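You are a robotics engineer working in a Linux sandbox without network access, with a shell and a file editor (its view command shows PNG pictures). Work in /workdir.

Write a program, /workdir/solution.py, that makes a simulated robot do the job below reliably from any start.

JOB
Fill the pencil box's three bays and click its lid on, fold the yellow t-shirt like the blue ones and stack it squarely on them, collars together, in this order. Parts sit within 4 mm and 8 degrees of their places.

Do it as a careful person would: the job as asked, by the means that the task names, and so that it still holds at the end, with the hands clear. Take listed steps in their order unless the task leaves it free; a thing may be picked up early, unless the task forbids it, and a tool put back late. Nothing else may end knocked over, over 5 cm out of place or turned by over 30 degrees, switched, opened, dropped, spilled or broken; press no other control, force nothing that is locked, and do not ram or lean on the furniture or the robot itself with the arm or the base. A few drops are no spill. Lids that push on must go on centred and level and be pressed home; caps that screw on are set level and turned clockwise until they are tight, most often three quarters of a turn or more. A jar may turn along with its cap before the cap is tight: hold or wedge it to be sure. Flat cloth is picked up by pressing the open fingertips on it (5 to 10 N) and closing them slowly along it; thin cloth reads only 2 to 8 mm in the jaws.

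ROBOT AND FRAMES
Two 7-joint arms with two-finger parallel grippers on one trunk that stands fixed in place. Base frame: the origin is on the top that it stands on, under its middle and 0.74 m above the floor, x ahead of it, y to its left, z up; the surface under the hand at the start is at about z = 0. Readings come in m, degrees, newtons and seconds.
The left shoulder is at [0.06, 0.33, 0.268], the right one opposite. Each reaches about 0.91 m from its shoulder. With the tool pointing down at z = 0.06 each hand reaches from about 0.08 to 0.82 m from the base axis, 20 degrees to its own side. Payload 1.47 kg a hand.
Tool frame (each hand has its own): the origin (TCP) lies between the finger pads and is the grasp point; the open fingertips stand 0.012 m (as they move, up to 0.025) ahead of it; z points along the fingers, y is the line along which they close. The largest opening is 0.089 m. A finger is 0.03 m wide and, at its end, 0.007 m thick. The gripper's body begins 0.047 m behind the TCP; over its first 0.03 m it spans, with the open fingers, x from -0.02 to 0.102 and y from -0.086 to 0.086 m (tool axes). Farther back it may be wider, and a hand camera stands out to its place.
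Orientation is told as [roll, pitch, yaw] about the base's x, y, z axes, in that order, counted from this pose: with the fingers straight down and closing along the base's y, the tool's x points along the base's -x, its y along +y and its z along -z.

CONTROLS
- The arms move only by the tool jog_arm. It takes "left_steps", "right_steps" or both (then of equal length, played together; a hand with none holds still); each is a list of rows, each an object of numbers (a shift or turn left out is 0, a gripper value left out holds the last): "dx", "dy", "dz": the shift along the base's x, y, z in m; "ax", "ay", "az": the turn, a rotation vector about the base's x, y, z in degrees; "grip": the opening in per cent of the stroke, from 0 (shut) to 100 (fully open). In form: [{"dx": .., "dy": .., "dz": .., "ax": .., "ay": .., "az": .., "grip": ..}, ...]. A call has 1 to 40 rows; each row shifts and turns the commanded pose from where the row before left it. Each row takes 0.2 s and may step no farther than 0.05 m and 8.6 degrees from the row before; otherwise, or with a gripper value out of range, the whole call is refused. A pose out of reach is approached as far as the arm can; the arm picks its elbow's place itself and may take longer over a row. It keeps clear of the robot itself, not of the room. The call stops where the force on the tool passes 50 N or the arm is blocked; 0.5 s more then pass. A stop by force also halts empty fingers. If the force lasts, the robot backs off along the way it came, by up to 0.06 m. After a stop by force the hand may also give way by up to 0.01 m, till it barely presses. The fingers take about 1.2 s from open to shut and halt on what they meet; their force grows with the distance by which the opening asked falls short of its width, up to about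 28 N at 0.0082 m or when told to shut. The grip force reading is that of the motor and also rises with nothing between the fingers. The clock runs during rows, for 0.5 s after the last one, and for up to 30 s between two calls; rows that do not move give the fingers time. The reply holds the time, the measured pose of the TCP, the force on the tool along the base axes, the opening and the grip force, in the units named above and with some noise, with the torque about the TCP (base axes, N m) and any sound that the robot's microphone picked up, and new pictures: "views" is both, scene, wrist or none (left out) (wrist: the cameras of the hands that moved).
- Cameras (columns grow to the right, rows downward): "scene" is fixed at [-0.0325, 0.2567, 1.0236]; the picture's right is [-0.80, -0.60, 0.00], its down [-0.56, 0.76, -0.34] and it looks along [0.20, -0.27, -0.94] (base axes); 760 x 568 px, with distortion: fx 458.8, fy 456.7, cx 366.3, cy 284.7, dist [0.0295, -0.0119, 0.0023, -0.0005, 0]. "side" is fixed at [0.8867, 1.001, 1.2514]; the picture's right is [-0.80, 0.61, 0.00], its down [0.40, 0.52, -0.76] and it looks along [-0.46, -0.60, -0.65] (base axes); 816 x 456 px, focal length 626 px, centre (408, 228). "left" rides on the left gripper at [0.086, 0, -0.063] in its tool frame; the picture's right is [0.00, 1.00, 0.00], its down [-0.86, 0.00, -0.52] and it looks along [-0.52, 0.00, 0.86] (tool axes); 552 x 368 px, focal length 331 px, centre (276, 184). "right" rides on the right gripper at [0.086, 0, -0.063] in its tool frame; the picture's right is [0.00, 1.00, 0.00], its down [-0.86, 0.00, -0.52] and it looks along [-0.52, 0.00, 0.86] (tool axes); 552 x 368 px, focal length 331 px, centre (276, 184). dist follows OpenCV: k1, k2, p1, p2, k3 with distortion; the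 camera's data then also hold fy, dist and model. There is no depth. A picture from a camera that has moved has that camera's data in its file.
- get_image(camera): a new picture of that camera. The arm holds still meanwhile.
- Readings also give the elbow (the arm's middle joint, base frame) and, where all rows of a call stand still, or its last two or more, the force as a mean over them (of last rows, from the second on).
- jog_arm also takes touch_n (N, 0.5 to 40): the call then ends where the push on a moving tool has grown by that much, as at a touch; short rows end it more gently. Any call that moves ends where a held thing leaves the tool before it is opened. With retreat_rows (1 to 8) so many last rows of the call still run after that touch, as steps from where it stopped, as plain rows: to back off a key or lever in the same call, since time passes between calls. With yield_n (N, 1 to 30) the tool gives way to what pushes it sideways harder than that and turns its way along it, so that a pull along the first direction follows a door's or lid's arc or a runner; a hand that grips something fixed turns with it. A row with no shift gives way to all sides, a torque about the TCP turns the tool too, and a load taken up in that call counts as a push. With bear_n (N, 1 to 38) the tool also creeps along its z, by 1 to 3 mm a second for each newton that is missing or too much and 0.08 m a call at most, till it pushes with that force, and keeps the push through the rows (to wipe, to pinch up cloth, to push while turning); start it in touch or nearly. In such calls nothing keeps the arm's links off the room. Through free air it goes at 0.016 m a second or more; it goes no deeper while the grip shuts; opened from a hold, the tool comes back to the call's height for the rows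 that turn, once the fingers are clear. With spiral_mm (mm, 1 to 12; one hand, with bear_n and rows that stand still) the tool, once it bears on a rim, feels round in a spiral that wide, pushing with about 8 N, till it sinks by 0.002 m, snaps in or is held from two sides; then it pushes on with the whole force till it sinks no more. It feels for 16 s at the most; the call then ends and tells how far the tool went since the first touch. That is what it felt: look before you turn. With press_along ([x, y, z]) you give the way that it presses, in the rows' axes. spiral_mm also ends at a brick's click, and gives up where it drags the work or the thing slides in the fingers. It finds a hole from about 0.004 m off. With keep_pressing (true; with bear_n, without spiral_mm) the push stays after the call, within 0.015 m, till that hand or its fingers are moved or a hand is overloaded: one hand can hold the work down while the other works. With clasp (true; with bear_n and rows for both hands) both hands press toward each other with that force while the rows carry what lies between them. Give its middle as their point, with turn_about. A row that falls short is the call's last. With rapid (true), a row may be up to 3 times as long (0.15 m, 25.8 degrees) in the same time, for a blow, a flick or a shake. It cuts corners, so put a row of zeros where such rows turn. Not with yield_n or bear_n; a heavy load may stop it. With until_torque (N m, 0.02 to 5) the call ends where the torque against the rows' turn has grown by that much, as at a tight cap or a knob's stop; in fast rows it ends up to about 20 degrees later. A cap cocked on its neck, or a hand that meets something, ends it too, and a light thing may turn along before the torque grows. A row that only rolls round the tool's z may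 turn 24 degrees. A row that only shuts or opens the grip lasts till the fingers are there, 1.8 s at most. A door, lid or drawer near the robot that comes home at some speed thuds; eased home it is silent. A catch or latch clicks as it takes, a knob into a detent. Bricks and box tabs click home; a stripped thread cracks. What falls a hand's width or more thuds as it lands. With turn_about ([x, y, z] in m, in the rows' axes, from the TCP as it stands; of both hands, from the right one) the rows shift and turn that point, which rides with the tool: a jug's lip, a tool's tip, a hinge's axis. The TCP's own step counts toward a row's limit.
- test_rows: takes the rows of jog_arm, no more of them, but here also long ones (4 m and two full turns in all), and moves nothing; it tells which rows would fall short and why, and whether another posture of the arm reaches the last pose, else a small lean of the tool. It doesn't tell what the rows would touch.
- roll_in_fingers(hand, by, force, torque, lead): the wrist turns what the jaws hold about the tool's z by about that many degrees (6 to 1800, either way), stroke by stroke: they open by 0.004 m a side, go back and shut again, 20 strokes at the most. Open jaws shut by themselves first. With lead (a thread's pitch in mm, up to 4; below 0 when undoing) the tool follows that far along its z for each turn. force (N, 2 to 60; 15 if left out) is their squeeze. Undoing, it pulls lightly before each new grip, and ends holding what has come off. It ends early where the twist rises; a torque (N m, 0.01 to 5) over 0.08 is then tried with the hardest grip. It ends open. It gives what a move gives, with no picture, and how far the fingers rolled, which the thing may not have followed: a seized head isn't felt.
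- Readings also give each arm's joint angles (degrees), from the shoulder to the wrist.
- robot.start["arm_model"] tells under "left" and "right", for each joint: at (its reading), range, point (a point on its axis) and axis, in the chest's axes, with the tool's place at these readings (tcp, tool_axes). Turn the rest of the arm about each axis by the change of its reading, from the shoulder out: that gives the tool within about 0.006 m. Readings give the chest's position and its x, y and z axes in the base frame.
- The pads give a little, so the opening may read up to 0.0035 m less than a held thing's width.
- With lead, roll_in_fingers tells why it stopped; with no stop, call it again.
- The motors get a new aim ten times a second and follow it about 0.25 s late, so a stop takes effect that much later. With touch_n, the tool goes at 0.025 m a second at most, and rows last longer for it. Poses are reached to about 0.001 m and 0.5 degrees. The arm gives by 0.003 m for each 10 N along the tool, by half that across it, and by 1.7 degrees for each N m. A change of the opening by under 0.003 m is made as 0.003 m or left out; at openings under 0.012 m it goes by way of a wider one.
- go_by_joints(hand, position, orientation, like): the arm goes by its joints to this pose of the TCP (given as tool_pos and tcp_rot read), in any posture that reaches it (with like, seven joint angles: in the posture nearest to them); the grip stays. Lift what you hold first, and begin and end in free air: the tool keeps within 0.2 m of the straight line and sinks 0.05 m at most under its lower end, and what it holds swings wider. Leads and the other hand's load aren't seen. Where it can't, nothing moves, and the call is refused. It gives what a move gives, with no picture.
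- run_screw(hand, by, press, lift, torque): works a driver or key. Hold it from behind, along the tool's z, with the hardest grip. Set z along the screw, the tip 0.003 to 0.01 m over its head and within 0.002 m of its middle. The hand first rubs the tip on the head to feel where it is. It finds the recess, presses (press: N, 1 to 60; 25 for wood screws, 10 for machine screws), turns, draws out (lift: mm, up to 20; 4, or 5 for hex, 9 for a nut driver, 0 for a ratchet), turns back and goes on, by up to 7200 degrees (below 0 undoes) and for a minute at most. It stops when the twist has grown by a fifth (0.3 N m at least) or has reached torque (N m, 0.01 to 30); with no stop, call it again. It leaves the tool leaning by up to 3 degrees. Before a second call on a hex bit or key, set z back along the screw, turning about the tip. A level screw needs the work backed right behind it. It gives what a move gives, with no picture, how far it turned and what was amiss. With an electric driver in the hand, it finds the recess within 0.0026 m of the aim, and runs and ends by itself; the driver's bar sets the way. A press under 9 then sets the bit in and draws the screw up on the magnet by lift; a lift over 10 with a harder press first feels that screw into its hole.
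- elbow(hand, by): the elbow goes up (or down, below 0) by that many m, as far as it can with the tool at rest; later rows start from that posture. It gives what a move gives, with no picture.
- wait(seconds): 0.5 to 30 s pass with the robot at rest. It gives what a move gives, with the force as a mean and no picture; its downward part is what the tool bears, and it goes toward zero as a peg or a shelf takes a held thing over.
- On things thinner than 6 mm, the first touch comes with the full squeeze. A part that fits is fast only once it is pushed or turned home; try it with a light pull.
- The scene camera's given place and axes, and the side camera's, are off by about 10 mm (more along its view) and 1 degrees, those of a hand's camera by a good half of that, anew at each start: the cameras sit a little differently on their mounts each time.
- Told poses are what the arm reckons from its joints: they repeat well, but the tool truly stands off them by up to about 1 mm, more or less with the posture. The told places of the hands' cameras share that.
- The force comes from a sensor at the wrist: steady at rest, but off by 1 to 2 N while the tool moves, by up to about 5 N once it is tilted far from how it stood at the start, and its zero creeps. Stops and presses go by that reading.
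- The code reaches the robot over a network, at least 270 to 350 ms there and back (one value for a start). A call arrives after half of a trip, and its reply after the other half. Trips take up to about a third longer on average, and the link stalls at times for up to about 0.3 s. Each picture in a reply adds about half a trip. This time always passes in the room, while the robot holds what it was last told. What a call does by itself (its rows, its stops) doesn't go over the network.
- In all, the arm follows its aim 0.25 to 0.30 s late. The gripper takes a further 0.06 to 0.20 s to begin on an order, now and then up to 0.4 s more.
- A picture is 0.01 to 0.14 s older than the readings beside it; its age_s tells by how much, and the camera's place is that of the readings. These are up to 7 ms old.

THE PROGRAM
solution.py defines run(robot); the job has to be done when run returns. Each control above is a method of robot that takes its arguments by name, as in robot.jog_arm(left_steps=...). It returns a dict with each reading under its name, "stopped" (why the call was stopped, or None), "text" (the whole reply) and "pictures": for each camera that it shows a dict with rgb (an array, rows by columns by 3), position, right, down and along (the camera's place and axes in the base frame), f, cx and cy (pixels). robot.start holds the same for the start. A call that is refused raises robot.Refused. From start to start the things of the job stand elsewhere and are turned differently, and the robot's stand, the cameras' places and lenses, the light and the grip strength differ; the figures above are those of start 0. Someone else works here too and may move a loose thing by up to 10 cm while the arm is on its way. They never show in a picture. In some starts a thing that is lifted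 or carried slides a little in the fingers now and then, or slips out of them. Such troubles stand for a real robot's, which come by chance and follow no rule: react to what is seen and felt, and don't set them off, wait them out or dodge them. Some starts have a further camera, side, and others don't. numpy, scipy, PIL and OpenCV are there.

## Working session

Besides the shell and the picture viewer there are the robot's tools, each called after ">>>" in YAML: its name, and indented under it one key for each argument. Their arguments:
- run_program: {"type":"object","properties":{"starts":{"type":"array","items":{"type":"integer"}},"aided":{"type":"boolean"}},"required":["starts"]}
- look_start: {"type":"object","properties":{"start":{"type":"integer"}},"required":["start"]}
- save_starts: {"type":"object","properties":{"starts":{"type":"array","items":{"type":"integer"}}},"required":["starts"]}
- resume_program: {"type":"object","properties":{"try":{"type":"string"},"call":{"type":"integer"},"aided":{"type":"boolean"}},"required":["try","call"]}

Start 0 reads:
time_s: 0.0
left_tool_pos: [0.4614, 0.0342, 0.2425]
left_tcp_rot: [0.0, 0.0, 0.0]
left_wrist_force: [0.0, 0.0, 0.0]
left_wrist_torque: [0.0, 0.0, 0.0]
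left_gripper_width: 0.0888
left_grasp_force: 0.1
left_joint angles: [19.6, 5.2, 17.4, 108.6, -1.7, 66.4, -142.3]
left_elbow: [0.1271, 0.2901, 0.555]
right_tool_pos: [0.3829, -0.3732, 0.3005]
right_tcp_rot: [0.1, 0.0, 0.0]
right_wrist_force: [0.0, 0.0, 0.0]
right_wrist_torque: [0.0, 0.0, 0.0]
right_gripper_width: 0.0888
right_grasp_force: 0.0
right_joint angles: [-48.1, -36.2, 30.5, 132.3, 17.8, 80.5, 154.3]
right_elbow: [-0.012, -0.211, 0.531]
chest position: [0.0, -0.0001, 0.2679]
chest axes: [[1.0, 0.0, 0.0], [0.0, 1.0, 0.0], [0.0, 0.0, 1.0]]
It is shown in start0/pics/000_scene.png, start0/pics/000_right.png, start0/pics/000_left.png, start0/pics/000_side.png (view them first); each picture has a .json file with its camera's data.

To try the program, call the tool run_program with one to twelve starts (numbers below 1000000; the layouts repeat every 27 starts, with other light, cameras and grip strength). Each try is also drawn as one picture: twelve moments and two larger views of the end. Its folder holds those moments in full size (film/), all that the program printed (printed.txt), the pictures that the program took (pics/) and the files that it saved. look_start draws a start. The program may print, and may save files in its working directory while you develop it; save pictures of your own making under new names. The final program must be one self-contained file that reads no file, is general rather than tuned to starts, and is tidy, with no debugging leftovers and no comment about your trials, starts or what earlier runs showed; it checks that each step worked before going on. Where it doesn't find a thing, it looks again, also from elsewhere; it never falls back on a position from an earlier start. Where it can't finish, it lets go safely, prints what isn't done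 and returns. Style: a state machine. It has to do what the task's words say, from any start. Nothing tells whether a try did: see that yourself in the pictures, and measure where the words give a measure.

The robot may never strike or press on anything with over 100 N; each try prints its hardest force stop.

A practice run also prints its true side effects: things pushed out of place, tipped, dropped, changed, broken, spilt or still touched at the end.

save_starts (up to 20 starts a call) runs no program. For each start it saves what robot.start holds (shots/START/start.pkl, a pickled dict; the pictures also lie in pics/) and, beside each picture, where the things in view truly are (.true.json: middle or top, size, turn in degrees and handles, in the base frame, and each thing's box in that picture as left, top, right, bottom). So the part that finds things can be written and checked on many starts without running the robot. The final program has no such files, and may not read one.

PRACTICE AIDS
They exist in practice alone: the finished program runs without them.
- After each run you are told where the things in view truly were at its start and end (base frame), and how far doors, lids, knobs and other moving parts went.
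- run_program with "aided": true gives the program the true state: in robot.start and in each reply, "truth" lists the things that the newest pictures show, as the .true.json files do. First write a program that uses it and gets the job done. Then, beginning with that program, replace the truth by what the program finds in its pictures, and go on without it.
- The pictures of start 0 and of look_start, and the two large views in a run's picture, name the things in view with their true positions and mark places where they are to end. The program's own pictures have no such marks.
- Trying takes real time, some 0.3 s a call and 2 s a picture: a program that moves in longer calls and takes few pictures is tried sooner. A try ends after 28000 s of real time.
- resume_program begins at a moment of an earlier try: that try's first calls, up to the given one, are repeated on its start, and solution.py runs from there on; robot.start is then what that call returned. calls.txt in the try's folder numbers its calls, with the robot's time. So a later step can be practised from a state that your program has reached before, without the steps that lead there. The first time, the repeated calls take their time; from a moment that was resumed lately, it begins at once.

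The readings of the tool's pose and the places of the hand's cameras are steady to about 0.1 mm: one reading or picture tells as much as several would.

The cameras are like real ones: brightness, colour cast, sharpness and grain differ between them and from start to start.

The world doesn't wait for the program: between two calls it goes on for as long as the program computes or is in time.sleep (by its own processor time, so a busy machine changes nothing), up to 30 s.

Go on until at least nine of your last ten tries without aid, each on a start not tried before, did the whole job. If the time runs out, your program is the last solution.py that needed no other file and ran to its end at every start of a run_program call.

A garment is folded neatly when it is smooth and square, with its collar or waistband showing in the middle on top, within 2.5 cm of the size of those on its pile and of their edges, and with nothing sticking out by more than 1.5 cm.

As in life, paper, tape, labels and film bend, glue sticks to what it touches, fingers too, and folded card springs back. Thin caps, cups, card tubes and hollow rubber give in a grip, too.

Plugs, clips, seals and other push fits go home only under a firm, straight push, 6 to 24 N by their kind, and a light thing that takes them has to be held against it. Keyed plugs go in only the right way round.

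```bash
cd /workdir; ls -laR . | head -60; cat start0/pics/*.json; nproc; free -g; python3 -V
```

```text
.:
total 16
drwxr-xr-x  4 agent agent 4096 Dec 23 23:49 .
drwxr-xr-x 22 root  root  4096 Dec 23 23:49 ..
drwxr-xr-x  2 agent agent 4096 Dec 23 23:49 pics
drwxr-xr-x  3 agent agent 4096 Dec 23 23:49 start0

./pics:
total 8
drwxr-xr-x 2 agent agent 4096 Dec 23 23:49 .
drwxr-xr-x 4 agent agent 4096 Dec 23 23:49 ..

./start0:
total 12
drwxr-xr-x 3 agent agent 4096 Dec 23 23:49 .
drwxr-xr-x 4 agent agent 4096 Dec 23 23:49 ..
drwxr-xr-x 2 agent agent 4096 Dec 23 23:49 pics

./start0/pics:
total 1564
drwxr-xr-x 2 agent agent   4096 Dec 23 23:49 .
drwxr-xr-x 3 agent agent   4096 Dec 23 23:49 ..
-rw-r--r-- 1 agent agent    193 Jan  1  1970 000_left.json
-rw-r--r-- 1 agent agent 202208 Jan  1  1970 000_left.png
-rw-r--r-- 1 agent agent    195 Jan  1  1970 000_right.json
-rw-r--r-- 1 agent agent 265871 Jan  1  1970 000_right.png
-rw-r--r-- 1 agent agent    277 Jan  1  1970 000_scene.json
-rw-r--r-- 1 agent agent 570830 Jan  1  1970 000_scene.png
-rw-r--r-- 1 agent agent    196 Jan  1  1970 000_side.json
-rw-r--r-- 1 agent agent 532024 Jan  1  1970 000_side.png
{"position": [0.3747, 0.0337, 0.3061], "right": [-0.0009, 1.0, -0.0005], "down": [0.8548, 0.0011, 0.5189], "along": [0.5189, 0.0, -0.8548], "f": 330.8, "cx": 276.0, "cy": 184.0, "age_s": 0.072}{"position": [0.2957, -0.3725, 0.3638], "right": [-0.0003, 1.0, 0.0016], "down": [0.855, -0.0006, 0.5187], "along": [0.5187, 0.0014, -0.855], "f": 330.8, "cx": 276.0, "cy": 184.0, "age_s": 0.085}{"position": [-0.0325, 0.2567, 1.0236], "right": [-0.8034, -0.5955, 0.0], "down": [-0.5599, 0.7553, -0.3407], "along": [0.2029, -0.2737, -0.9402], "f": 458.8, "cx": 366.3, "cy": 284.7, "fy": 456.7, "dist": [0.0295, -0.0119, 0.0023, -0.0005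, 0], "model": "radial", "age_s": 0.1}{"position": [0.8867, 1.001, 1.2514], "right": [-0.795, 0.6067, 0.0], "down": [0.3951, 0.5177, -0.7589], "along": [-0.4604, -0.6033, -0.6512], "f": 626.4, "cx": 408.0, "cy": 228.0, "age_s": 0.076}2
               total        used        free      shared  buff/cache   available
Mem:               3           0           3           0           0           3
Swap:              0           0           0
Python 3.13.15
```

View /workdir/start0/pics/000_scene.png

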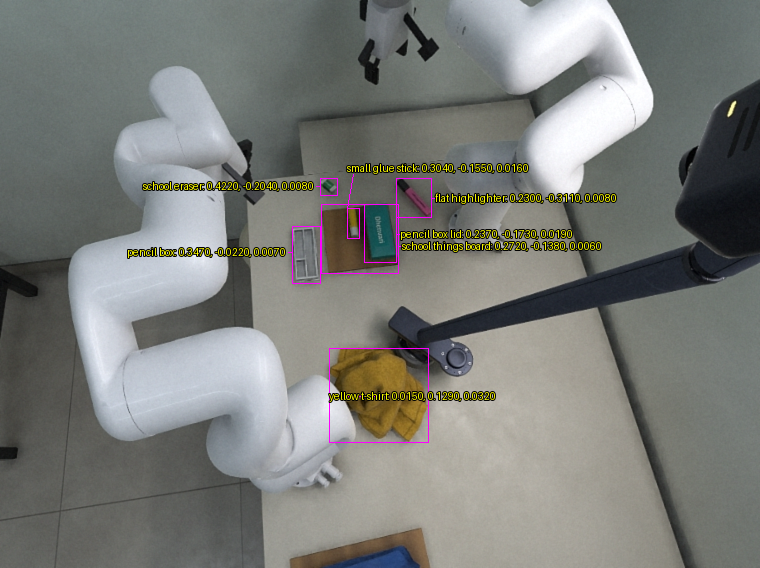

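View /workdir/start0/pics/000_right.png

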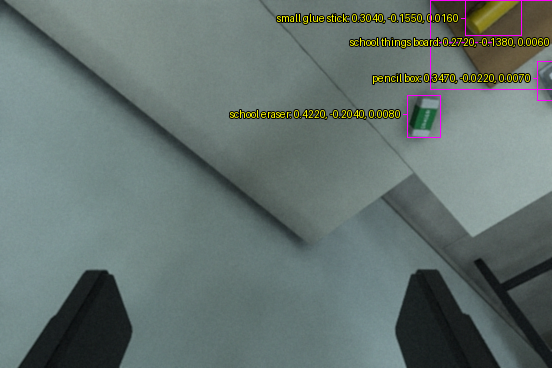

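View /workdir/start0/pics/000_left.png

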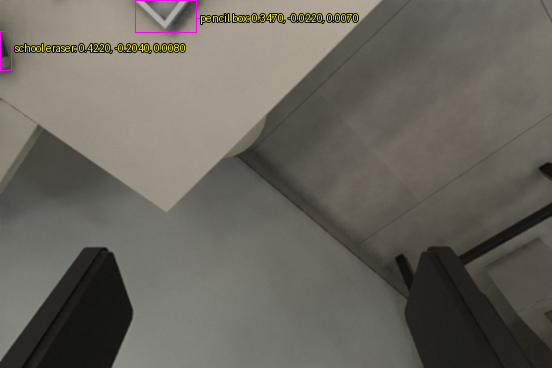

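View /workdir/start0/pics/000_side.png

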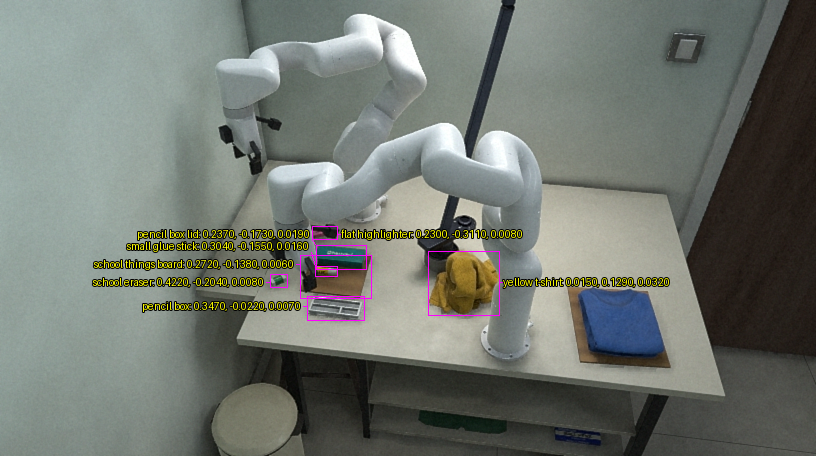

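>>> save_starts:
  starts: [0,1,2,3,4,5,6,7,8,9,10,11,12,13,14,15,16,17,18,19]

```text
shots/0: start.pkl, pics/000_scene.true.json, pics/000_right.true.json, pics/000_left.true.json, pics/000_side.true.json
shots/1: start.pkl, pics/000_scene.true.json, pics/000_right.true.json, pics/000_left.true.json, pics/000_side.true.json
shots/2: start.pkl, pics/000_scene.true.json, pics/000_right.true.json, pics/000_left.true.json, pics/000_side.true.json
shots/3: start.pkl, pics/000_scene.true.json, pics/000_right.true.json, pics/000_left.true.json, pics/000_side.true.json
shots/4: start.pkl, pics/000_scene.true.json, pics/000_right.true.json, pics/000_left.true.json, pics/000_side.true.json
shots/5: start.pkl, pics/000_scene.true.json, pics/000_right.true.json, pics/000_left.true.json, pics/000_side.true.json
shots/6: start.pkl, pics/000_scene.true.json, pics/000_right.true.json, pics/000_left.true.json, pics/000_side.true.json
shots/7: start.pkl, pics/000_scene.true.json, pics/000_right.true.json, pics/000_left.true.json, pics/000_side.true.json
shots/8: start.pkl, pics/000_scene.true.json, pics/000_right.true.json, pics/000_left.true.json, pics/000_side.true.json
shots/9: start.pkl, pics/000_scene.true.json, pics/000_right.true.json, pics/000_left.true.json, pics/000_side.true.json
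shots/10: start.pkl, pics/000_scene.true.json, pics/000_right.true.json, pics/000_left.true.json, pics/000_side.true.json
shots/11: start.pkl, pics/000_scene.true.json, pics/000_right.true.json, pics/000_left.true.json, pics/000_side.true.json
shots/12: start.pkl, pics/000_scene.true.json, pics/000_right.true.json, pics/000_left.true.json, pics/000_side.true.json
shots/13: start.pkl, pics/000_scene.true.json, pics/000_right.true.json, pics/000_left.true.json, pics/000_side.true.json
shots/14: start.pkl, pics/000_scene.true.json, pics/000_right.true.json, pics/000_left.true.json, pics/000_side.true.json
shots/15: start.pkl, pics/000_scene.true.json, pics/000_right.true.json, pics/000_left.true.json, pics/000_side.true.json
shots/16: start.pkl, pics/000_scene.true.json, pics/000_right.true.json, pics/000_left.true.json, pics/000_side.true.json
shots/17: start.pkl, pics/000_scene.true.json, pics/000_right.true.json, pics/000_left.true.json, pics/000_side.true.json
shots/18: start.pkl, pics/000_scene.true.json, pics/000_right.true.json, pics/000_left.true.json, pics/000_side.true.json
shots/19: start.pkl, pics/000_scene.true.json, pics/000_right.true.json, pics/000_left.true.json, pics/000_side.true.json
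```

>>> save_starts:
  starts: [20,21,22,23,24,25,26]

```text
shots/20: start.pkl, pics/000_scene.true.json, pics/000_right.true.json, pics/000_left.true.json, pics/000_side.true.json
shots/21: start.pkl, pics/000_scene.true.json, pics/000_right.true.json, pics/000_left.true.json, pics/000_side.true.json
shots/22: start.pkl, pics/000_scene.true.json, pics/000_right.true.json, pics/000_left.true.json, pics/000_side.true.json
shots/23: start.pkl, pics/000_scene.true.json, pics/000_right.true.json, pics/000_left.true.json, pics/000_side.true.json
shots/24: start.pkl, pics/000_scene.true.json, pics/000_right.true.json, pics/000_left.true.json, pics/000_side.true.json
shots/25: start.pkl, pics/000_scene.true.json, pics/000_right.true.json, pics/000_left.true.json, pics/000_side.true.json
shots/26: start.pkl, pics/000_scene.true.json, pics/000_right.true.json, pics/000_left.true.json, pics/000_side.true.json
```

```bash
cd /workdir; ls shots/0 shots/0/pics; cat shots/0/pics/000_scene.true.json; echo; cat shots/0/pics/000_side.true.json; echo; python3 -c "
import pickle
s=pickle.load(open('shots/0/start.pkl','rb'))
for k,v in s.items():
    if k=='pictures':
        for c,p in v.items(): print(c,{a:(b if a!='rgb' else b.shape) for a,b in p.items()})
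    else: print(k,':',v)
"; pip list 2>/dev/null; which gcc g++ clang cc
```

```text
shots/0:
pics
start.pkl

shots/0/pics:
000_left.json
000_left.png
000_left.true.json
000_right.json
000_right.png
000_right.true.json
000_scene.json
000_scene.png
000_scene.true.json
000_side.json
000_side.png
000_side.true.json
{"time_s": 0.0, "things": [{"name": "pencil box", "centre": [0.347, -0.022, 0.007], "size": [0.141, 0.058, 0.014], "yaw": 134.0, "tilt": 0, "foot_top_z": [0.0, 0.014], "box": [292, 226, 320, 283]}, {"name": "flat highlighter", "centre": [0.23, -0.311, 0.008], "size": [0.124, 0.019, 0.016], "yaw": -16.0, "tilt": 0, "foot_top_z": [0.0, 0.016], "box": [396, 178, 431, 217]}, {"name": "small glue stick", "centre": [0.304, -0.155, 0.016], "size": [0.076, 0.019, 0.019], "yaw": 135.0, "tilt": 11, "foot_top_z": [0.004, 0.027], "box": [347, 208, 359, 238]}, {"name": "school eraser", "centre": [0.422, -0.204, 0.008], "size": [0.043, 0.019, 0.016], "yaw": 176.0, "tilt": 0, "foot_top_z": [0.0, 0.016], "box": [320, 178, 337, 195]}, {"name": "pencil box lid", "centre": [0.237, -0.173, 0.019], "size": [0.141, 0.058, 0.026], "yaw": 135.0, "tilt": 0, "foot_top_z": [0.006, 0.032], "box": [364, 204, 396, 262]}, {"name": "yellow t-shirt", "centre": [0.015, 0.129, 0.032], "corners": [[0.122, 0.165, 0.004], [-0.102, 0.179, 0.008], [-0.086, 0.091, 0.002], [0.135, 0.109, 0.003]], "top_z": 0.111, "own_corners": [[0.068, 0.188, 0.001], [0.022, 0.131, 0.001], [-0.089, 0.164, 0.001], [0.108, 0.113, 0.001]], "lies_open": 0.2, "neck": [-0.061, 0.086, 0.005], "box": [329, 348, 428, 442]}, {"name": "school things board", "centre": [0.272, -0.138, 0.006], "size": [0.17, 0.17, 0.011], "yaw": 135.0, "tilt": 0, "foot_top_z": [0.0, 0.011], "box": [321, 204, 398, 273]}]}
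{"time_s": 0.0, "things": [{"name": "pencil box", "centre": [0.347, -0.022, 0.007], "size": [0.141, 0.058, 0.014], "yaw": 134.0, "tilt": 0, "foot_top_z": [0.0, 0.014], "box": [307, 296, 364, 320]}, {"name": "flat highlighter", "centre": [0.23, -0.311, 0.008], "size": [0.124, 0.019, 0.016], "yaw": -16.0, "tilt": 0, "foot_top_z": [0.0, 0.016], "box": [312, 226, 337, 239]}, {"name": "small glue stick", "centre": [0.304, -0.155, 0.016], "size": [0.076, 0.019, 0.019], "yaw": 135.0, "tilt": 11, "foot_top_z": [0.004, 0.027], "box": [315, 266, 337, 276]}, {"name": "school eraser", "centre": [0.422, -0.204, 0.008], "size": [0.043, 0.019, 0.016], "yaw": 176.0, "tilt": 0, "foot_top_z": [0.0, 0.016], "box": [270, 274, 287, 287]}, {"name": "pencil box lid", "centre": [0.237, -0.173, 0.019], "size": [0.141, 0.058, 0.026], "yaw": 135.0, "tilt": 0, "foot_top_z": [0.006, 0.032], "box": [316, 245, 366, 269]}, {"name": "yellow t-shirt", "centre": [0.015, 0.129, 0.032], "corners": [[0.122, 0.165, 0.004], [-0.102, 0.179, 0.008], [-0.086, 0.091, 0.002], [0.135, 0.109, 0.003]], "top_z": 0.111, "own_corners": [[0.068, 0.188, 0.001], [0.022, 0.131, 0.001], [-0.089, 0.164, 0.001], [0.108, 0.113, 0.001]], "lies_open": 0.2, "neck": [-0.061, 0.086, 0.005], "box": [428, 251, 499, 315]}, {"name": "school things board", "centre": [0.272, -0.138, 0.006], "size": [0.17, 0.17, 0.011], "yaw": 135.0, "tilt": 0, "foot_top_z": [0.0, 0.011], "box": [300, 255, 371, 298]}]}
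stopped : None
text : time_s: 0.0
left_tool_pos: [0.4614, 0.0342, 0.2425]
left_tcp_rot: [0.0, 0.0, 0.0]
left_wrist_force: [0.0, 0.0, 0.0]
left_wrist_torque: [0.0, 0.0, 0.0]
left_gripper_width: 0.0888
left_grasp_force: 0.1
left_joint angles: [19.6, 5.2, 17.4, 108.6, -1.7, 66.4, -142.3]
left_elbow: [0.1271, 0.2901, 0.555]
right_tool_pos: [0.3829, -0.3732, 0.3005]
right_tcp_rot: [0.1, 0.0, 0.0]
right_wrist_force: [0.0, 0.0, 0.0]
right_wrist_torque: [0.0, 0.0, 0.0]
right_gripper_width: 0.0888
right_grasp_force: 0.0
right_joint angles: [-48.1, -36.2, 30.5, 132.3, 17.8, 80.5, 154.3]
right_elbow: [-0.012, -0.211, 0.531]
chest position: [0.0, -0.0001, 0.2679]
chest axes: [[1.0, 0.0, 0.0], [0.0, 1.0, 0.0], [0.0, 0.0, 1.0]]
time_s : 0.0
left_tool_pos : [0.4614, 0.0342, 0.2425]
left_tcp_rot : [0.0, 0.0, 0.0]
left_wrist_force : [0.0, 0.0, 0.0]
left_wrist_torque : [0.0, 0.0, 0.0]
left_gripper_width : 0.0888
left_grasp_force : 0.1
left_joint angles : [19.6, 5.2, 17.4, 108.6, -1.7, 66.4, -142.3]
left_elbow : [0.1271, 0.2901, 0.555]
right_tool_pos : [0.3829, -0.3732, 0.3005]
right_tcp_rot : [0.1, 0.0, 0.0]
right_wrist_force : [0.0, 0.0, 0.0]
right_wrist_torque : [0.0, 0.0, 0.0]
right_gripper_width : 0.0888
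right_grasp_force : 0.0
right_joint angles : [-48.1, -36.2, 30.5, 132.3, 17.8, 80.5, 154.3]
right_elbow : [-0.012, -0.211, 0.531]
chest position : [0.0, -0.0001, 0.2679]
chest axes : [[1.0, 0.0, 0.0], [0.0, 1.0, 0.0], [0.0, 0.0, 1.0]]
scene {'position': array([-0.0325,  0.2567,  1.0236]), 'right': array([-0.8034, -0.5955,  0.    ]), 'down': array([-0.5599,  0.7553, -0.3407]), 'along': array([ 0.2029, -0.2737, -0.9402]), 'f': 458.8, 'cx': 366.3, 'cy': 284.7, 'fy': 456.7, 'dist': array([ 0.0295, -0.0119,  0.0023, -0.0005,  0.    ]), 'model': 'radial', 'age_s': 0.1, 'rgb': (568, 760, 3)}
right {'position': array([ 0.2957, -0.3725,  0.3638]), 'right': array([-3.0e-04,  1.0e+00,  1.6e-03]), 'down': array([ 8.550e-01, -6.000e-04,  5.187e-01]), 'along': array([ 0.5187,  0.0014, -0.855 ]), 'f': 330.8, 'cx': 276.0, 'cy': 184.0, 'age_s': 0.085, 'rgb': (368, 552, 3)}
left {'position': array([0.3747, 0.0337, 0.3061]), 'right': array([-9.e-04,  1.e+00, -5.e-04]), 'down': array([0.8548, 0.0011, 0.5189]), 'along': array([ 0.5189,  0.    , -0.8548]), 'f': 330.8, 'cx': 276.0, 'cy': 184.0, 'age_s': 0.072, 'rgb': (368, 552, 3)}
side {'position': array([0.8867, 1.001 , 1.2514]), 'right': array([-0.795 ,  0.6067,  0.    ]), 'down': array([ 0.3951,  0.5177, -0.7589]), 'along': array([-0.4604, -0.6033, -0.6512]), 'f': 626.4, 'cx': 408.0, 'cy': 228.0, 'age_s': 0.076, 'rgb': (456, 816, 3)}
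arm_model : {'left': {'at': [19.62, 5.21, 17.41, 108.59, -1.72, 66.41, -142.33], 'range': [[-175.0, 175.0], [-116.0, 118.0], [-175.0, 175.0], [-3.0, 181.0], [-175.0, 175.0], [-95.0, 178.0], [-175.0, 175.0]], 'point': [[0.06, 0.33, 0.0], [0.06, 0.33, 0.0], [0.085, 0.3211, 0.2918], [0.1268, 0.2895, 0.2873], [0.4013, 0.0807, 0.2214], [0.4013, 0.0807, 0.2214], [0.4615, 0.0343, 0.1245]], 'axis': [[0.0, 0.0, -1.0], [0.3357, 0.942, 0.0], [-0.0855, 0.0305, -0.9959], [0.6011, 0.7987, -0.0272], [-0.7259, 0.5598, 0.3996], [0.6109, 0.7917, 0.0004], [-0.0007, 0.0, 1.0]], 'slides': [False, False, False, False, False, False, False], 'tcp': [0.4616, 0.0343, -0.0253], 'tool_axes': [[-1.0, -0.0003, -0.0007], [-0.0003, 1.0, 0.0], [0.0007, 0.0, -1.0]]}, 'right': {'at': [-48.06, -36.23, 30.53, 132.28, 17.85, 80.47, 154.34], 'range': [[-175.0, 175.0], [-116.0, 118.0], [-175.0, 175.0], [-3.0, 181.0], [-175.0, 175.0], [-95.0, 178.0], [-175.0, 175.0]], 'point': [[0.06, -0.33, 0.0], [0.06, -0.33, 0.0], [-0.0557, -0.2012, 0.2364], [-0.0115, -0.2105, 0.2631], [0.3142, -0.3408, 0.2791], [0.3142, -0.3408, 0.2791], [0.3827, -0.3735, 0.182]], 'axis': [[0.0, 0.0, 1.0], [0.7438, 0.6684, 0.0], [-0.395, 0.4396, 0.8067], [0.3669, 0.8805, -0.3002], [0.8889, -0.427, -0.166], [0.4333, 0.9013, 0.0021], [0.0006, 0.0021, -1.0]], 'slides': [False, False, False, False, False, False, False], 'tcp': [0.3828, -0.3732, 0.0322], 'tool_axes': [[-1.0, 0.0003, -0.0006], [0.0003, 1.0, 0.0021], [0.0006, 0.0021, -1.0]]}}which: no gcc in (/usr/local/sbin:/usr/local/bin:/usr/sbin:/usr/bin:/sbin:/bin)
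which: no g++ in (/usr/local/sbin:/usr/local/bin:/usr/sbin:/usr/bin:/sbin:/bin)
which: no clang in (/usr/local/sbin:/usr/local/bin:/usr/sbin:/usr/bin:/sbin:/bin)
which: no cc in (/usr/local/sbin:/usr/local/bin:/usr/sbin:/usr/bin:/sbin:/bin)
```

```bash
cd /workdir; mkdir -p tools view; cat > tools/summ.py <<'E'
import pickle,json,glob,numpy as np,sys
for i in range(27):
    s=pickle.load(open(f'shots/{i}/start.pkl','rb'))
    th={}
    for f in sorted(glob.glob(f'shots/{i}/pics/*.true.json')):
        for t in json.load(open(f))['things']:
            th.setdefault(t['name'],dict(t,seen=[]))['seen'].append(f.split('_')[-1][:2])
    print('==',i,list(s['pictures']), 'L',s['left_tool_pos'],s['left_tcp_rot'],'R',s['right_tool_pos'],s['right_tcp_rot'],'sh',s['arm_model']['left']['point'][0],s['arm_model']['right']['point'][0],'cam',s['pictures']['scene']['position'],s['pictures']['scene']['along'],s['pictures']['scene']['f'],s['pictures']['scene']['rgb'].shape,s['pictures']['left']['rgb'].shape,s['pictures']['left']['f'])
    for n,t in th.items():
        print('   ',n,{k:v for k,v in t.items() if k not in('name','box','corners','own_corners')})
E
python3 tools/summ.py | head -90; python3 -c "
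import numpy,scipy,cv2,PIL;print(numpy.__version__,scipy.__version__,cv2.__version__,PIL.__version__)
import pkgutil;print([m.name for m in pkgutil.iter_modules() if 'site-packages' in str(m.module_finder)])"
```

```text
== 0 ['scene', 'right', 'left', 'side'] L [0.4614, 0.0342, 0.2425] [0.0, 0.0, 0.0] R [0.3829, -0.3732, 0.3005] [0.1, 0.0, 0.0] sh [0.06, 0.33, 0.0] [0.06, -0.33, 0.0] cam [-0.0325  0.2567  1.0236] [ 0.2029 -0.2737 -0.9402] 458.8 (568, 760, 3) (368, 552, 3) 330.8
    pencil box {'centre': [0.347, -0.022, 0.007], 'size': [0.141, 0.058, 0.014], 'yaw': 134.0, 'tilt': 0, 'foot_top_z': [0.0, 0.014], 'seen': ['le', 'ri', 'sc', 'si']}
    flat highlighter {'centre': [0.23, -0.311, 0.008], 'size': [0.124, 0.019, 0.016], 'yaw': -16.0, 'tilt': 0, 'foot_top_z': [0.0, 0.016], 'seen': ['le', 'ri', 'sc', 'si']}
    small glue stick {'centre': [0.304, -0.155, 0.016], 'size': [0.076, 0.019, 0.019], 'yaw': 135.0, 'tilt': 11, 'foot_top_z': [0.004, 0.027], 'seen': ['le', 'ri', 'sc', 'si']}
    school eraser {'centre': [0.422, -0.204, 0.008], 'size': [0.043, 0.019, 0.016], 'yaw': 176.0, 'tilt': 0, 'foot_top_z': [0.0, 0.016], 'seen': ['le', 'ri', 'sc', 'si']}
    pencil box lid {'centre': [0.237, -0.173, 0.019], 'size': [0.141, 0.058, 0.026], 'yaw': 135.0, 'tilt': 0, 'foot_top_z': [0.006, 0.032], 'seen': ['le', 'ri', 'sc', 'si']}
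    yellow t-shirt {'centre': [0.015, 0.129, 0.032], 'top_z': 0.111, 'lies_open': 0.2, 'neck': [-0.061, 0.086, 0.005], 'seen': ['le', 'ri', 'sc', 'si']}
    school things board {'centre': [0.272, -0.138, 0.006], 'size': [0.17, 0.17, 0.011], 'yaw': 135.0, 'tilt': 0, 'foot_top_z': [0.0, 0.011], 'seen': ['le', 'ri', 'sc', 'si']}
== 1 ['scene', 'right', 'left', 'side'] L [0.328, 0.2145, 0.364] [0.0, 0.0, 0.1] R [0.3754, -0.1121, 0.3253] [0.0, 0.0, 0.1] sh [0.06, 0.33, 0.0] [0.06, -0.33, 0.0] cam [0.2737 0.1583 1.0651] [-0.2522 -0.1243 -0.9597] 633.6 (568, 760, 3) (368, 552, 3) 330.8
    pencil box {'centre': [0.292, 0.092, 0.007], 'size': [0.141, 0.058, 0.014], 'yaw': 159.0, 'tilt': 0, 'foot_top_z': [0.0, 0.014], 'seen': ['le', 'ri', 'sc', 'si']}
    flat highlighter {'centre': [0.244, -0.025, 0.014], 'size': [0.124, 0.019, 0.016], 'yaw': 135.0, 'tilt': 0, 'foot_top_z': [0.006, 0.022], 'seen': ['le', 'ri', 'sc', 'si']}
    small glue stick {'centre': [0.234, -0.085, 0.016], 'size': [0.076, 0.019, 0.019], 'yaw': 135.0, 'tilt': 11, 'foot_top_z': [0.004, 0.027], 'seen': ['le', 'ri', 'sc', 'si']}
    school eraser {'centre': [0.393, -0.113, 0.008], 'size': [0.043, 0.019, 0.016], 'yaw': -132.0, 'tilt': 0, 'foot_top_z': [0.0, 0.016], 'seen': ['le', 'ri', 'sc', 'si']}
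    pencil box lid {'centre': [0.166, -0.102, 0.019], 'size': [0.141, 0.058, 0.026], 'yaw': 135.0, 'tilt': 0, 'foot_top_z': [0.006, 0.032], 'seen': ['le', 'ri', 'sc', 'si']}
    yellow t-shirt {'centre': [-0.073, 0.165, 0.032], 'top_z': 0.111, 'lies_open': 0.21, 'neck': [-0.155, 0.137, 0.005], 'seen': ['le', 'ri', 'sc', 'si']}
    school things board {'centre': [0.202, -0.067, 0.006], 'size': [0.17, 0.17, 0.011], 'yaw': 135.0, 'tilt': 0, 'foot_top_z': [0.0, 0.011], 'seen': ['le', 'ri', 'sc', 'si']}
== 2 ['scene', 'right', 'left', 'side'] L [0.4543, 0.3981, 0.2764] [-0.1, 0.0, 0.0] R [0.386, -0.0638, 0.3417] [0.0, 0.0, 0.1] sh [0.06, 0.33, 0.0] [0.06, -0.33, 0.0] cam [0.1395 0.0264 1.1172] [-0.1498  0.0249 -0.9884] 590.0 (568, 760, 3) (368, 552, 3) 330.8
    pencil box {'centre': [0.315, 0.091, 0.007], 'size': [0.141, 0.058, 0.014], 'yaw': 128.0, 'tilt': 0, 'foot_top_z': [0.0, 0.014], 'seen': ['le', 'ri', 'sc', 'si']}
    flat highlighter {'centre': [0.246, -0.029, 0.014], 'size': [0.124, 0.019, 0.016], 'yaw': 133.0, 'tilt': 0, 'foot_top_z': [0.006, 0.022], 'seen': ['le', 'ri', 'sc', 'si']}
    small glue stick {'centre': [0.234, -0.088, 0.016], 'size': [0.076, 0.019, 0.019], 'yaw': 133.0, 'tilt': 11, 'foot_top_z': [0.004, 0.027], 'seen': ['le', 'ri', 'sc', 'si']}
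    school eraser {'centre': [0.186, 0.107, 0.008], 'size': [0.043, 0.019, 0.016], 'yaw': -40.0, 'tilt': 0, 'foot_top_z': [0.0, 0.016], 'seen': ['le', 'ri', 'sc', 'si']}
    pencil box lid {'centre': [0.166, -0.104, 0.019], 'size': [0.141, 0.058, 0.026], 'yaw': 133.0, 'tilt': 0, 'foot_top_z': [0.006, 0.032], 'seen': ['le', 'ri', 'sc', 'si']}
    yellow t-shirt {'centre': [-0.058, 0.177, 0.032], 'top_z': 0.111, 'lies_open': 0.21, 'neck': [-0.136, 0.139, 0.005], 'seen': ['le', 'ri', 'sc', 'si']}
    school things board {'centre': [0.203, -0.07, 0.006], 'size': [0.17, 0.17, 0.011], 'yaw': 133.0, 'tilt': 0, 'foot_top_z': [0.0, 0.011], 'seen': ['le', 'ri', 'sc', 'si']}
== 3 ['scene', 'right', 'left', 'side'] L [0.388, 0.0534, 0.3117] [0.0, 0.0, 0.1] R [0.4323, -0.3137, 0.2653] [0.0, 0.0, 0.0] sh [0.06, 0.33, 0.0] [0.06, -0.33, 0.0] cam [ 0.2914 -0.2327  1.0238] [-0.1915  0.2864 -0.9388] 563.9 (568, 760, 3) (368, 552, 3) 330.8
    pencil box {'centre': [0.405, 0.004, 0.007], 'size': [0.141, 0.058, 0.014], 'yaw': 144.0, 'tilt': 0, 'foot_top_z': [0.0, 0.014], 'seen': ['le', 'ri', 'sc', 'si']}
    flat highlighter {'centre': [0.315, -0.085, 0.014], 'size': [0.124, 0.019, 0.016], 'yaw': 138.0, 'tilt': 0, 'foot_top_z': [0.006, 0.022], 'seen': ['le', 'ri', 'sc', 'si']}
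    small glue stick {'centre': [0.307, -0.146, 0.016], 'size': [0.076, 0.019, 0.019], 'yaw': 138.0, 'tilt': 11, 'foot_top_z': [0.004, 0.027], 'seen': ['le', 'ri', 'sc', 'si']}
    school eraser {'centre': [0.216, -0.301, 0.008], 'size': [0.043, 0.019, 0.016], 'yaw': -61.0, 'tilt': 0, 'foot_top_z': [0.0, 0.016], 'seen': ['le', 'ri', 'sc', 'si']}
    pencil box lid {'centre': [0.241, -0.167, 0.019], 'size': [0.141, 0.058, 0.026], 'yaw': 138.0, 'tilt': 0, 'foot_top_z': [0.006, 0.032], 'seen': ['le', 'ri', 'sc', 'si']}
    yellow t-shirt {'centre': [0.05, 0.131, 0.032], 'top_z': 0.111, 'lies_open': 0.21, 'neck': [-0.031, 0.099, 0.005], 'seen': ['le', 'ri', 'sc', 'si']}
    school things board {'centre': [0.274, -0.13, 0.006], 'size': [0.17, 0.17, 0.011], 'yaw': 138.0, 'tilt': 0, 'foot_top_z': [0.0, 0.011], 'seen': ['le', 'ri', 'sc', 'si']}
== 4 ['scene', 'right', 'left', 'side'] L [0.3423, 0.1907, 0.3535] [0.0, 0.0, 0.0] R [0.4411, -0.14, 0.2852] [0.0, 0.0, -0.1] sh [0.06, 0.33, 0.0] [0.06, -0.33, 0.0] cam [0.0459 0.2208 1.0667] [-0.0384 -0.1934 -0.9804] 720.7 (568, 760, 3) (368, 552, 3) 330.8
    pencil box {'centre': [0.295, 0.096, 0.007], 'size': [0.141, 0.058, 0.014], 'yaw': 136.0, 'tilt': 0, 'foot_top_z': [0.0, 0.014], 'seen': ['le', 'ri', 'sc', 'si']}
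    flat highlighter {'centre': [0.244, -0.025, 0.014], 'size': [0.124, 0.019, 0.016], 'yaw': 135.0, 'tilt': 0, 'foot_top_z': [0.006, 0.022], 'seen': ['le', 'ri', 'sc', 'si']}
    small glue stick {'centre': [0.234, -0.085, 0.016], 'size': [0.076, 0.019, 0.019], 'yaw': 135.0, 'tilt': 11, 'foot_top_z': [0.004, 0.027], 'seen': ['le', 'ri', 'sc', 'si']}
    school eraser {'centre': [0.335, -0.057, 0.011], 'size': [0.043, 0.019, 0.016], 'yaw': -130.0, 'tilt': 10, 'foot_top_z': [0.0, 0.023], 'seen': ['le', 'ri', 'sc', 'si']}
    pencil box lid {'centre': [0.166, -0.103, 0.019], 'size': [0.141, 0.058, 0.026], 'yaw': 135.0, 'tilt': 0, 'foot_top_z': [0.006, 0.032], 'seen': ['le', 'ri', 'sc', 'si']}
    yellow t-shirt {'centre': [-0.043, 0.179, 0.032], 'top_z': 0.111, 'lies_open': 0.21, 'neck': [-0.121, 0.141, 0.005], 'seen': ['le', 'ri', 'sc', 'si']}
    school things board {'centre': [0.202, -0.067, 0.006], 'size': [0.17, 0.17, 0.011], 'yaw': 135.0, 'tilt': 0, 'foot_top_z': [0.0, 0.011], 'seen': ['le', 'ri', 'sc', 'si']}
== 5 ['scene', 'right', 'left', 'side'] L [0.4356, 0.1555, 0.2842] [0.0, -0.1, -0.1] R [0.3651, -0.1415, 0.3089] [0.0, 0.0, 0.0] sh [0.06, 0.33, 0.0] [0.06, -0.33, 0.0] cam [-0.2815  0.3787  1.3442] [ 0.3024 -0.2261 -0.926 ] 764.2 (568, 760, 3) (368, 552, 3) 330.8
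    pencil box {'centre': [0.331, 0.006, 0.007], 'size': [0.141, 0.058, 0.014], 'yaw': 127.0, 'tilt': 0, 'foot_top_z': [0.0, 0.014], 'seen': ['le', 'ri', 'sc', 'si']}
    flat highlighter {'centre': [0.281, -0.071, 0.014], 'size': [0.124, 0.019, 0.016], 'yaw': 130.0, 'tilt': 0, 'foot_top_z': [0.006, 0.022], 'seen': ['le', 'ri', 'sc', 'si']}
    small glue stick {'centre': [0.265, -0.13, 0.016], 'size': [0.076, 0.019, 0.019], 'yaw': 130.0, 'tilt': 11, 'foot_top_z': [0.004, 0.027], 'seen': ['le', 'ri', 'sc', 'si']}
    school eraser {'centre': [0.477, -0.009, 0.008], 'size': [0.043, 0.019, 0.016], 'yaw': 132.0, 'tilt': 0, 'foot_top_z': [0.0, 0.016], 'seen': ['le', 'ri', 'sc', 'si']}
    pencil box lid {'centre': [0.197, -0.142, 0.019], 'size': [0.141, 0.058, 0.026], 'yaw': 130.0, 'tilt': 0, 'foot_top_z': [0.006, 0.032], 'seen': ['le', 'ri', 'sc', 'si']}
    yellow t-shirt {'centre': [-0.071, 0.142, 0.032], 'top_z': 0.111, 'lies_open': 0.2, 'neck': [-0.155, 0.121, 0.005], 'seen': ['le', 'ri', 'sc', 'si']}
    school things board {'centre': [0.235, -0.109, 0.006], 'size': [0.17, 0.17, 0.011], 'yaw': 130.0, 'tilt': 0, 'foot_top_z': [0.0, 0.011], 'seen': ['le', 'ri', 'sc', 'si']}
== 6 ['scene', 'right', 'left', 'side'] L [0.4286, 0.174, 0.2651] [0.0, 0.0, 0.0] R [0.3706, -0.1274, 0.328] [0.1, -0.2, 0.0] sh [0.06, 0.33, 0.0] [0.06, -0.33, 0.0] cam [-0.0182  0.1202  1.042 ] [ 0.1027 -0.0664 -0.9925] 512.3 (568, 760, 3) (368, 552, 3) 330.8
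    pencil box {'centre': [0.326, 0.038, 0.007], 'size': [0.141, 0.058, 0.014], 'yaw': 130.0, 'tilt': 0, 'foot_top_z': [0.0, 0.014], 'seen': ['le', 'ri', 'sc', 'si']}
    flat highlighter {'centre': [0.15, 0.045, 0.008], 'size': [0.124, 0.019, 0.016], 'yaw': -108.0, 'tilt': 0, 'foot_top_z': [0.0, 0.016], 'seen': ['le', 'ri', 'sc', 'si']}
    small glue stick {'centre': [0.269, -0.12, 0.016], 'size': [0.076, 0.019, 0.019], 'yaw': 135.0, 'tilt': 11, 'foot_top_z': [0.004, 0.027], 'seen': ['le', 'ri', 'sc', 'si']}
    school eraser {'centre': [0.343, -0.112, 0.014], 'size': [0.043, 0.019, 0.016], 'yaw': -114.0, 'tilt': 0, 'foot_top_z': [0.006, 0.022], 'seen': ['le', 'ri', 'sc', 'si']}
    pencil box lid {'centre': [0.202, -0.138, 0.019], 'size': [0.141, 0.058, 0.026], 'yaw': 135.0, 'tilt': 0, 'foot_top_z': [0.006, 0.032], 'seen': ['le', 'ri', 'sc', 'si']}
    yellow t-shirt {'centre': [-0.004, 0.153, 0.032], 'top_z': 0.111, 'lies_open': 0.2, 'neck': [-0.085, 0.123, 0.005], 'seen': ['le', 'ri', 'sc', 'si']}
    school things board {'centre': [0.237, -0.102, 0.006], 'size': [0.17, 0.17, 0.011], 'yaw': 135.0, 'tilt': 0, 'foot_top_z': [0.0, 0.011], 'seen': ['le', 'ri', 'sc', 'si']}
== 7 ['scene', 'right', 'left', 'side'] L [0.3611, 0.1515, 0.3291] [0.0, 0.0, 0.1] R [0.4646, -0.1751, 0.2867] [0.0, 0.0, 0.0] sh [0.06, 0.33, 0.0] [0.06, -0.33, 0.0] cam [0.0833 0.1003 1.1141] [-0.0865 -0.1143 -0.9897] 609.5 (568, 760, 3) (368, 552, 3) 330.8
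    pencil box {'centre': [0.327, 0.03, 0.007], 'size': [0.141, 0.058, 0.014], 'yaw': 148.0, 'tilt': 0, 'foot_top_z': [0.0, 0.014], 'seen': ['le', 'ri', 'sc', 'si']}
    flat highlighter {'centre': [0.247, -0.021, 0.014], 'size': [0.124, 0.019, 0.016], 'yaw': 131.0, 'tilt': 0, 'foot_top_z': [0.006, 0.022], 'seen': ['le', 'ri', 'sc', 'si']}
    small glue stick {'centre': [0.232, -0.08, 0.016], 'size': [0.076, 0.019, 0.019], 'yaw': 131.0, 'tilt': 11, 'foot_top_z': [0.004, 0.027], 'seen': ['le', 'ri', 'sc', 'si']}
    school eraser {'centre': [0.138, -0.196, 0.008], 'size': [0.043, 0.019, 0.016], 'yaw': -161.0, 'tilt': 0, 'foot_top_z': [0.0, 0.016], 'seen': ['le', 'ri', 'sc', 'si']}
    pencil box lid {'centre': [0.164, -0.093, 0.019], 'size': [0.141, 0.058, 0.026], 'yaw': 131.0, 'tilt': 0, 'foot_top_z': [0.006, 0.032], 'seen': ['le', 'ri', 'sc', 'si']}
    yellow t-shirt {'centre': [-0.112, 0.158, 0.032], 'top_z': 0.111, 'lies_open': 0.2, 'neck': [-0.197, 0.142, 0.005], 'seen': ['le', 'ri', 'sc', 'si']}
    school things board {'centre': [0.202, -0.06, 0.006], 'size': [0.17, 0.17, 0.011], 'yaw': 131.0, 'tilt': 0, 'foot_top_z': [0.0, 0.011], 'seen': ['le', 'ri', 'sc', 'si']}
== 8 ['scene', 'right', 'left', 'side'] L [0.448, 0.1165, 0.2834] [-0.1, -0.1, 0.1] R [0.3967, -0.2389, 0.3119] [0.0, 0.0, 0.0] sh [0.06, 0.33, 0.0] [0.06, -0.33, 0.0] cam [0.5468 0.071  0.9934] [-0.4399 -0.0741 -0.895 ] 608.1 (568, 760, 3) (368, 552, 3) 330.8
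    pencil box {'centre': [0.372, -0.002, 0.007], 'size': [0.141, 0.058, 0.014], 'yaw': 123.0, 'tilt': 0, 'foot_top_z': [0.0, 0.014], 'seen': ['le', 'ri', 'sc', 'si']}
    flat highlighter {'centre': [0.31, -0.092, 0.014], 'size': [0.124, 0.019, 0.016], 'yaw': 132.0, 'tilt': 0, 'foot_top_z': [0.006, 0.022], 'seen': ['le', 'ri', 'sc', 'si']}
    small glue stick {'centre': [0.296, -0.151, 0.016], 'size': [0.076, 0.019, 0.019], 'yaw': 132.0, 'tilt': 11, 'foot_top_z': [0.004, 0.027], 'seen': ['le', 'ri', 'sc', 'si']}
    school eraser {'centre': [0.453, -0.139, 0.008], 'size': [0.043, 0.019, 0.016], 'yaw': -69.0, 'tilt': 0, 'foot_top_z': [0.0, 0.016], 'seen': ['le', 'ri', 'sc', 'si']}
    pencil box lid {'centre': [0.228, -0.165, 0.019], 'size': [0.141, 0.058, 0.026], 'yaw': 132.0, 'tilt': 0, 'foot_top_z': [0.006, 0.032], 'seen': ['le', 'ri', 'sc', 'si']}
    yellow t-shirt {'centre': [0.049, 0.165, 0.032], 'top_z': 0.111, 'lies_open': 0.2, 'neck': [-0.03, 0.13, 0.005], 'seen': ['le', 'ri', 'sc', 'si']}
    school things board {'centre': [0.265, -0.132, 0.006], 'size': [0.17, 0.17, 0.011], 'yaw': 132.0, 'tilt': 0, 'foot_top_z': [0.0, 0.011], 'seen': ['le', 'ri', 'sc', 'si']}
== 9 ['scene', 'right', 'left', 'side'] L [0.38, 0.0946, 0.3191] [0.0, 0.0, 0.0] R [0.3998, -0.2333, 0.297] [0.0, 0.0, 0.0] sh [0.06, 0.33, 0.0] [0.06, -0.33, 0.0] cam [0.3002 0.0296 1.0385] [-0.2185 -0.0117 -0.9758] 556.5 (568, 760, 3) (368, 552, 3) 330.8
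    pencil box {'centre': [0.4, 0.012, 0.007], 'size': [0.141, 0.058, 0.014], 'yaw': 142.0, 'tilt': 0, 'foot_top_z': [0.0, 0.014], 'seen': ['le', 'ri', 'sc', 'si']}
    flat highlighter {'centre': [0.315, -0.095, 0.014], 'size': [0.124, 0.019, 0.016], 'yaw': 135.0, 'tilt': 0, 'foot_top_z': [0.006, 0.022], 'seen': ['le', 'ri', 'sc', 'si']}
    small glue stick {'centre': [0.304, -0.155, 0.016], 'size': [0.076, 0.019, 0.019], 'yaw': 135.0, 'tilt': 11, 'foot_top_z': [0.004, 0.027], 'seen': ['le', 'ri', 'sc', 'si']}
    school eraser {'centre': [0.208, -0.041, 0.008], 'size': [0.043, 0.019, 0.016], 'yaw': -135.0, 'tilt': 0, 'foot_top_z': [0.0, 0.016], 'seen': ['le', 'ri', 'sc', 'si']}
    pencil box lid {'centre': [0.237, -0.173, 0.019], 'size': [0.141, 0.058, 0.026], 'yaw': 135.0, 'tilt': 0, 'foot_top_z': [0.006, 0.032], 'seen': ['le', 'ri', 'sc', 'si']}
    yellow t-shirt {'centre': [0.045, 0.159, 0.032], 'top_z': 0.111, 'lies_open': 0.21, 'neck': [-0.033, 0.121, 0.005], 'seen': ['le', 'ri', 'sc', 'si']}
    school things board {'centre': [0.272, -0.138, 0.006], 'size': [0.17, 0.17, 0.011], 'yaw': 135.0, 'tilt': 0, 'foot_top_z': [0.0, 0.011], 'seen': ['le', 'ri', 'sc', 'si']}
== 10 ['scene', 'right', 'left', 'side'] L [0.4131, 0.344, 0.2944] [0.0, 0.1, 0.1] R [0.4877, -0.0949, 0.2628] [0.0, 0.0, 0.1] sh [0.06, 0.33, 0.0] [0.06, -0.33, 0.0] cam [-0.0591  0.1578  1.1326] [ 0.113  -0.1301 -0.985 ] 556.9 (568, 760, 3) (368, 552, 3) 330.8
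    pencil box {'centre': [0.294, 0.061, 0.007], 'size': [0.141, 0.058, 0.014], 'yaw': 135.0, 'tilt': 0, 'foot_top_z': [0.0, 0.014], 'seen': ['le', 'ri', 'sc', 'si']}
    flat highlighter {'centre': [0.245, -0.019, 0.014], 'size': [0.124, 0.019, 0.016], 'yaw': 105.0, 'tilt': 0, 'foot_top_z': [0.006, 0.022], 'seen': ['le', 'ri', 'sc', 'si']}
    small glue stick {'centre': [0.218, -0.083, 0.016], 'size': [0.076, 0.019, 0.019], 'yaw': 132.0, 'tilt': 11, 'foot_top_z': [0.004, 0.027], 'seen': ['le', 'ri', 'sc', 'si']}
    school eraser {'centre': [0.378, 0.072, 0.008], 'size': [0.043, 0.019, 0.016], 'yaw': -14.0, 'tilt': 0, 'foot_top_z': [0.0, 0.016], 'seen': ['le', 'ri', 'sc', 'si']}
    pencil box lid {'centre': [0.149, -0.097, 0.019], 'size': [0.141, 0.058, 0.026], 'yaw': 132.0, 'tilt': 0, 'foot_top_z': [0.006, 0.032], 'seen': ['le', 'ri', 'sc', 'si']}
    yellow t-shirt {'centre': [-0.104, 0.186, 0.032], 'top_z': 0.111, 'lies_open': 0.21, 'neck': [-0.19, 0.17, 0.005], 'seen': ['le', 'ri', 'sc', 'si']}
    school things board {'centre': [0.187, -0.064, 0.006], 'size': [0.17, 0.17, 0.011], 'yaw': 132.0, 'tilt': 0, 'foot_top_z': [0.0, 0.011], 'seen': ['le', 'ri', 'sc', 'si']}
== 11 ['scene', 'right', 'left', 'side'] L [0.4265, 0.1795, 0.2849] [0.0, 0.0, 0.0] R [0.3645, -0.1416, 0.3227] [-0.1, 0.0, 0.1] sh [0.06, 0.33, 0.0] [0.06, -0.33, 0.0] cam [-0.0399  0.2568  0.9999] [ 0.2221 -0.2081 -0.9526] 591.1 (568, 760, 3) (368, 552, 3) 330.8
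    pencil box {'centre': [0.406, -0.031, 0.007], 'size': [0.141, 0.058, 0.014], 'yaw': 135.0, 'tilt': 0, 'foot_top_z': [0.0, 0.014], 'seen': ['le', 'ri', 'sc', 'si']}
2.3.5 1.16.1 4.12.0 12.3.0
['OpenGL', 'PIL', 'absl', 'etils', 'fsspec', 'glfw', 'importlib_resources', 'mujoco', 'numpy', 'scipy', 'typing_extensions', 'zipp']Traceback (most recent call last):
  File "/workdir/tools/summ.py", line 10, in <module>
    print('   ',n,{k:v for k,v in t.items() if k not in('name','box','corners','own_corners')})
    ~~~~~^^^^^^^^^^^^^^^^^^^^^^^^^^^^^^^^^^^^^^^^^^^^^^^^^^^^^^^^^^^^^^^^^^^^^^^^^^^^^^^^^^^^^^
BrokenPipeError: [Errno 32] Broken pipe
```

```bash
cd /workdir; cat > tools/mont.py <<'E'
import pickle,numpy as np,cv2
for g in range(3):
    ims=[]
    for i in range(g*9,g*9+9):
        s=pickle.load(open(f'shots/{i}/start.pkl','rb'))
        im=cv2.resize(s['pictures']['scene']['rgb'],(640,480))[:,:,::-1].copy()
        cv2.putText(im,str(i),(10,30),0,1,(0,0,255),2)
        ims.append(im)
    cv2.imwrite(f'view/scenes{g}.jpg',np.vstack([np.hstack(ims[k*3:k*3+3]) for k in range(3)]))
E
python3 tools/mont.py
```

```text
(no output)
```

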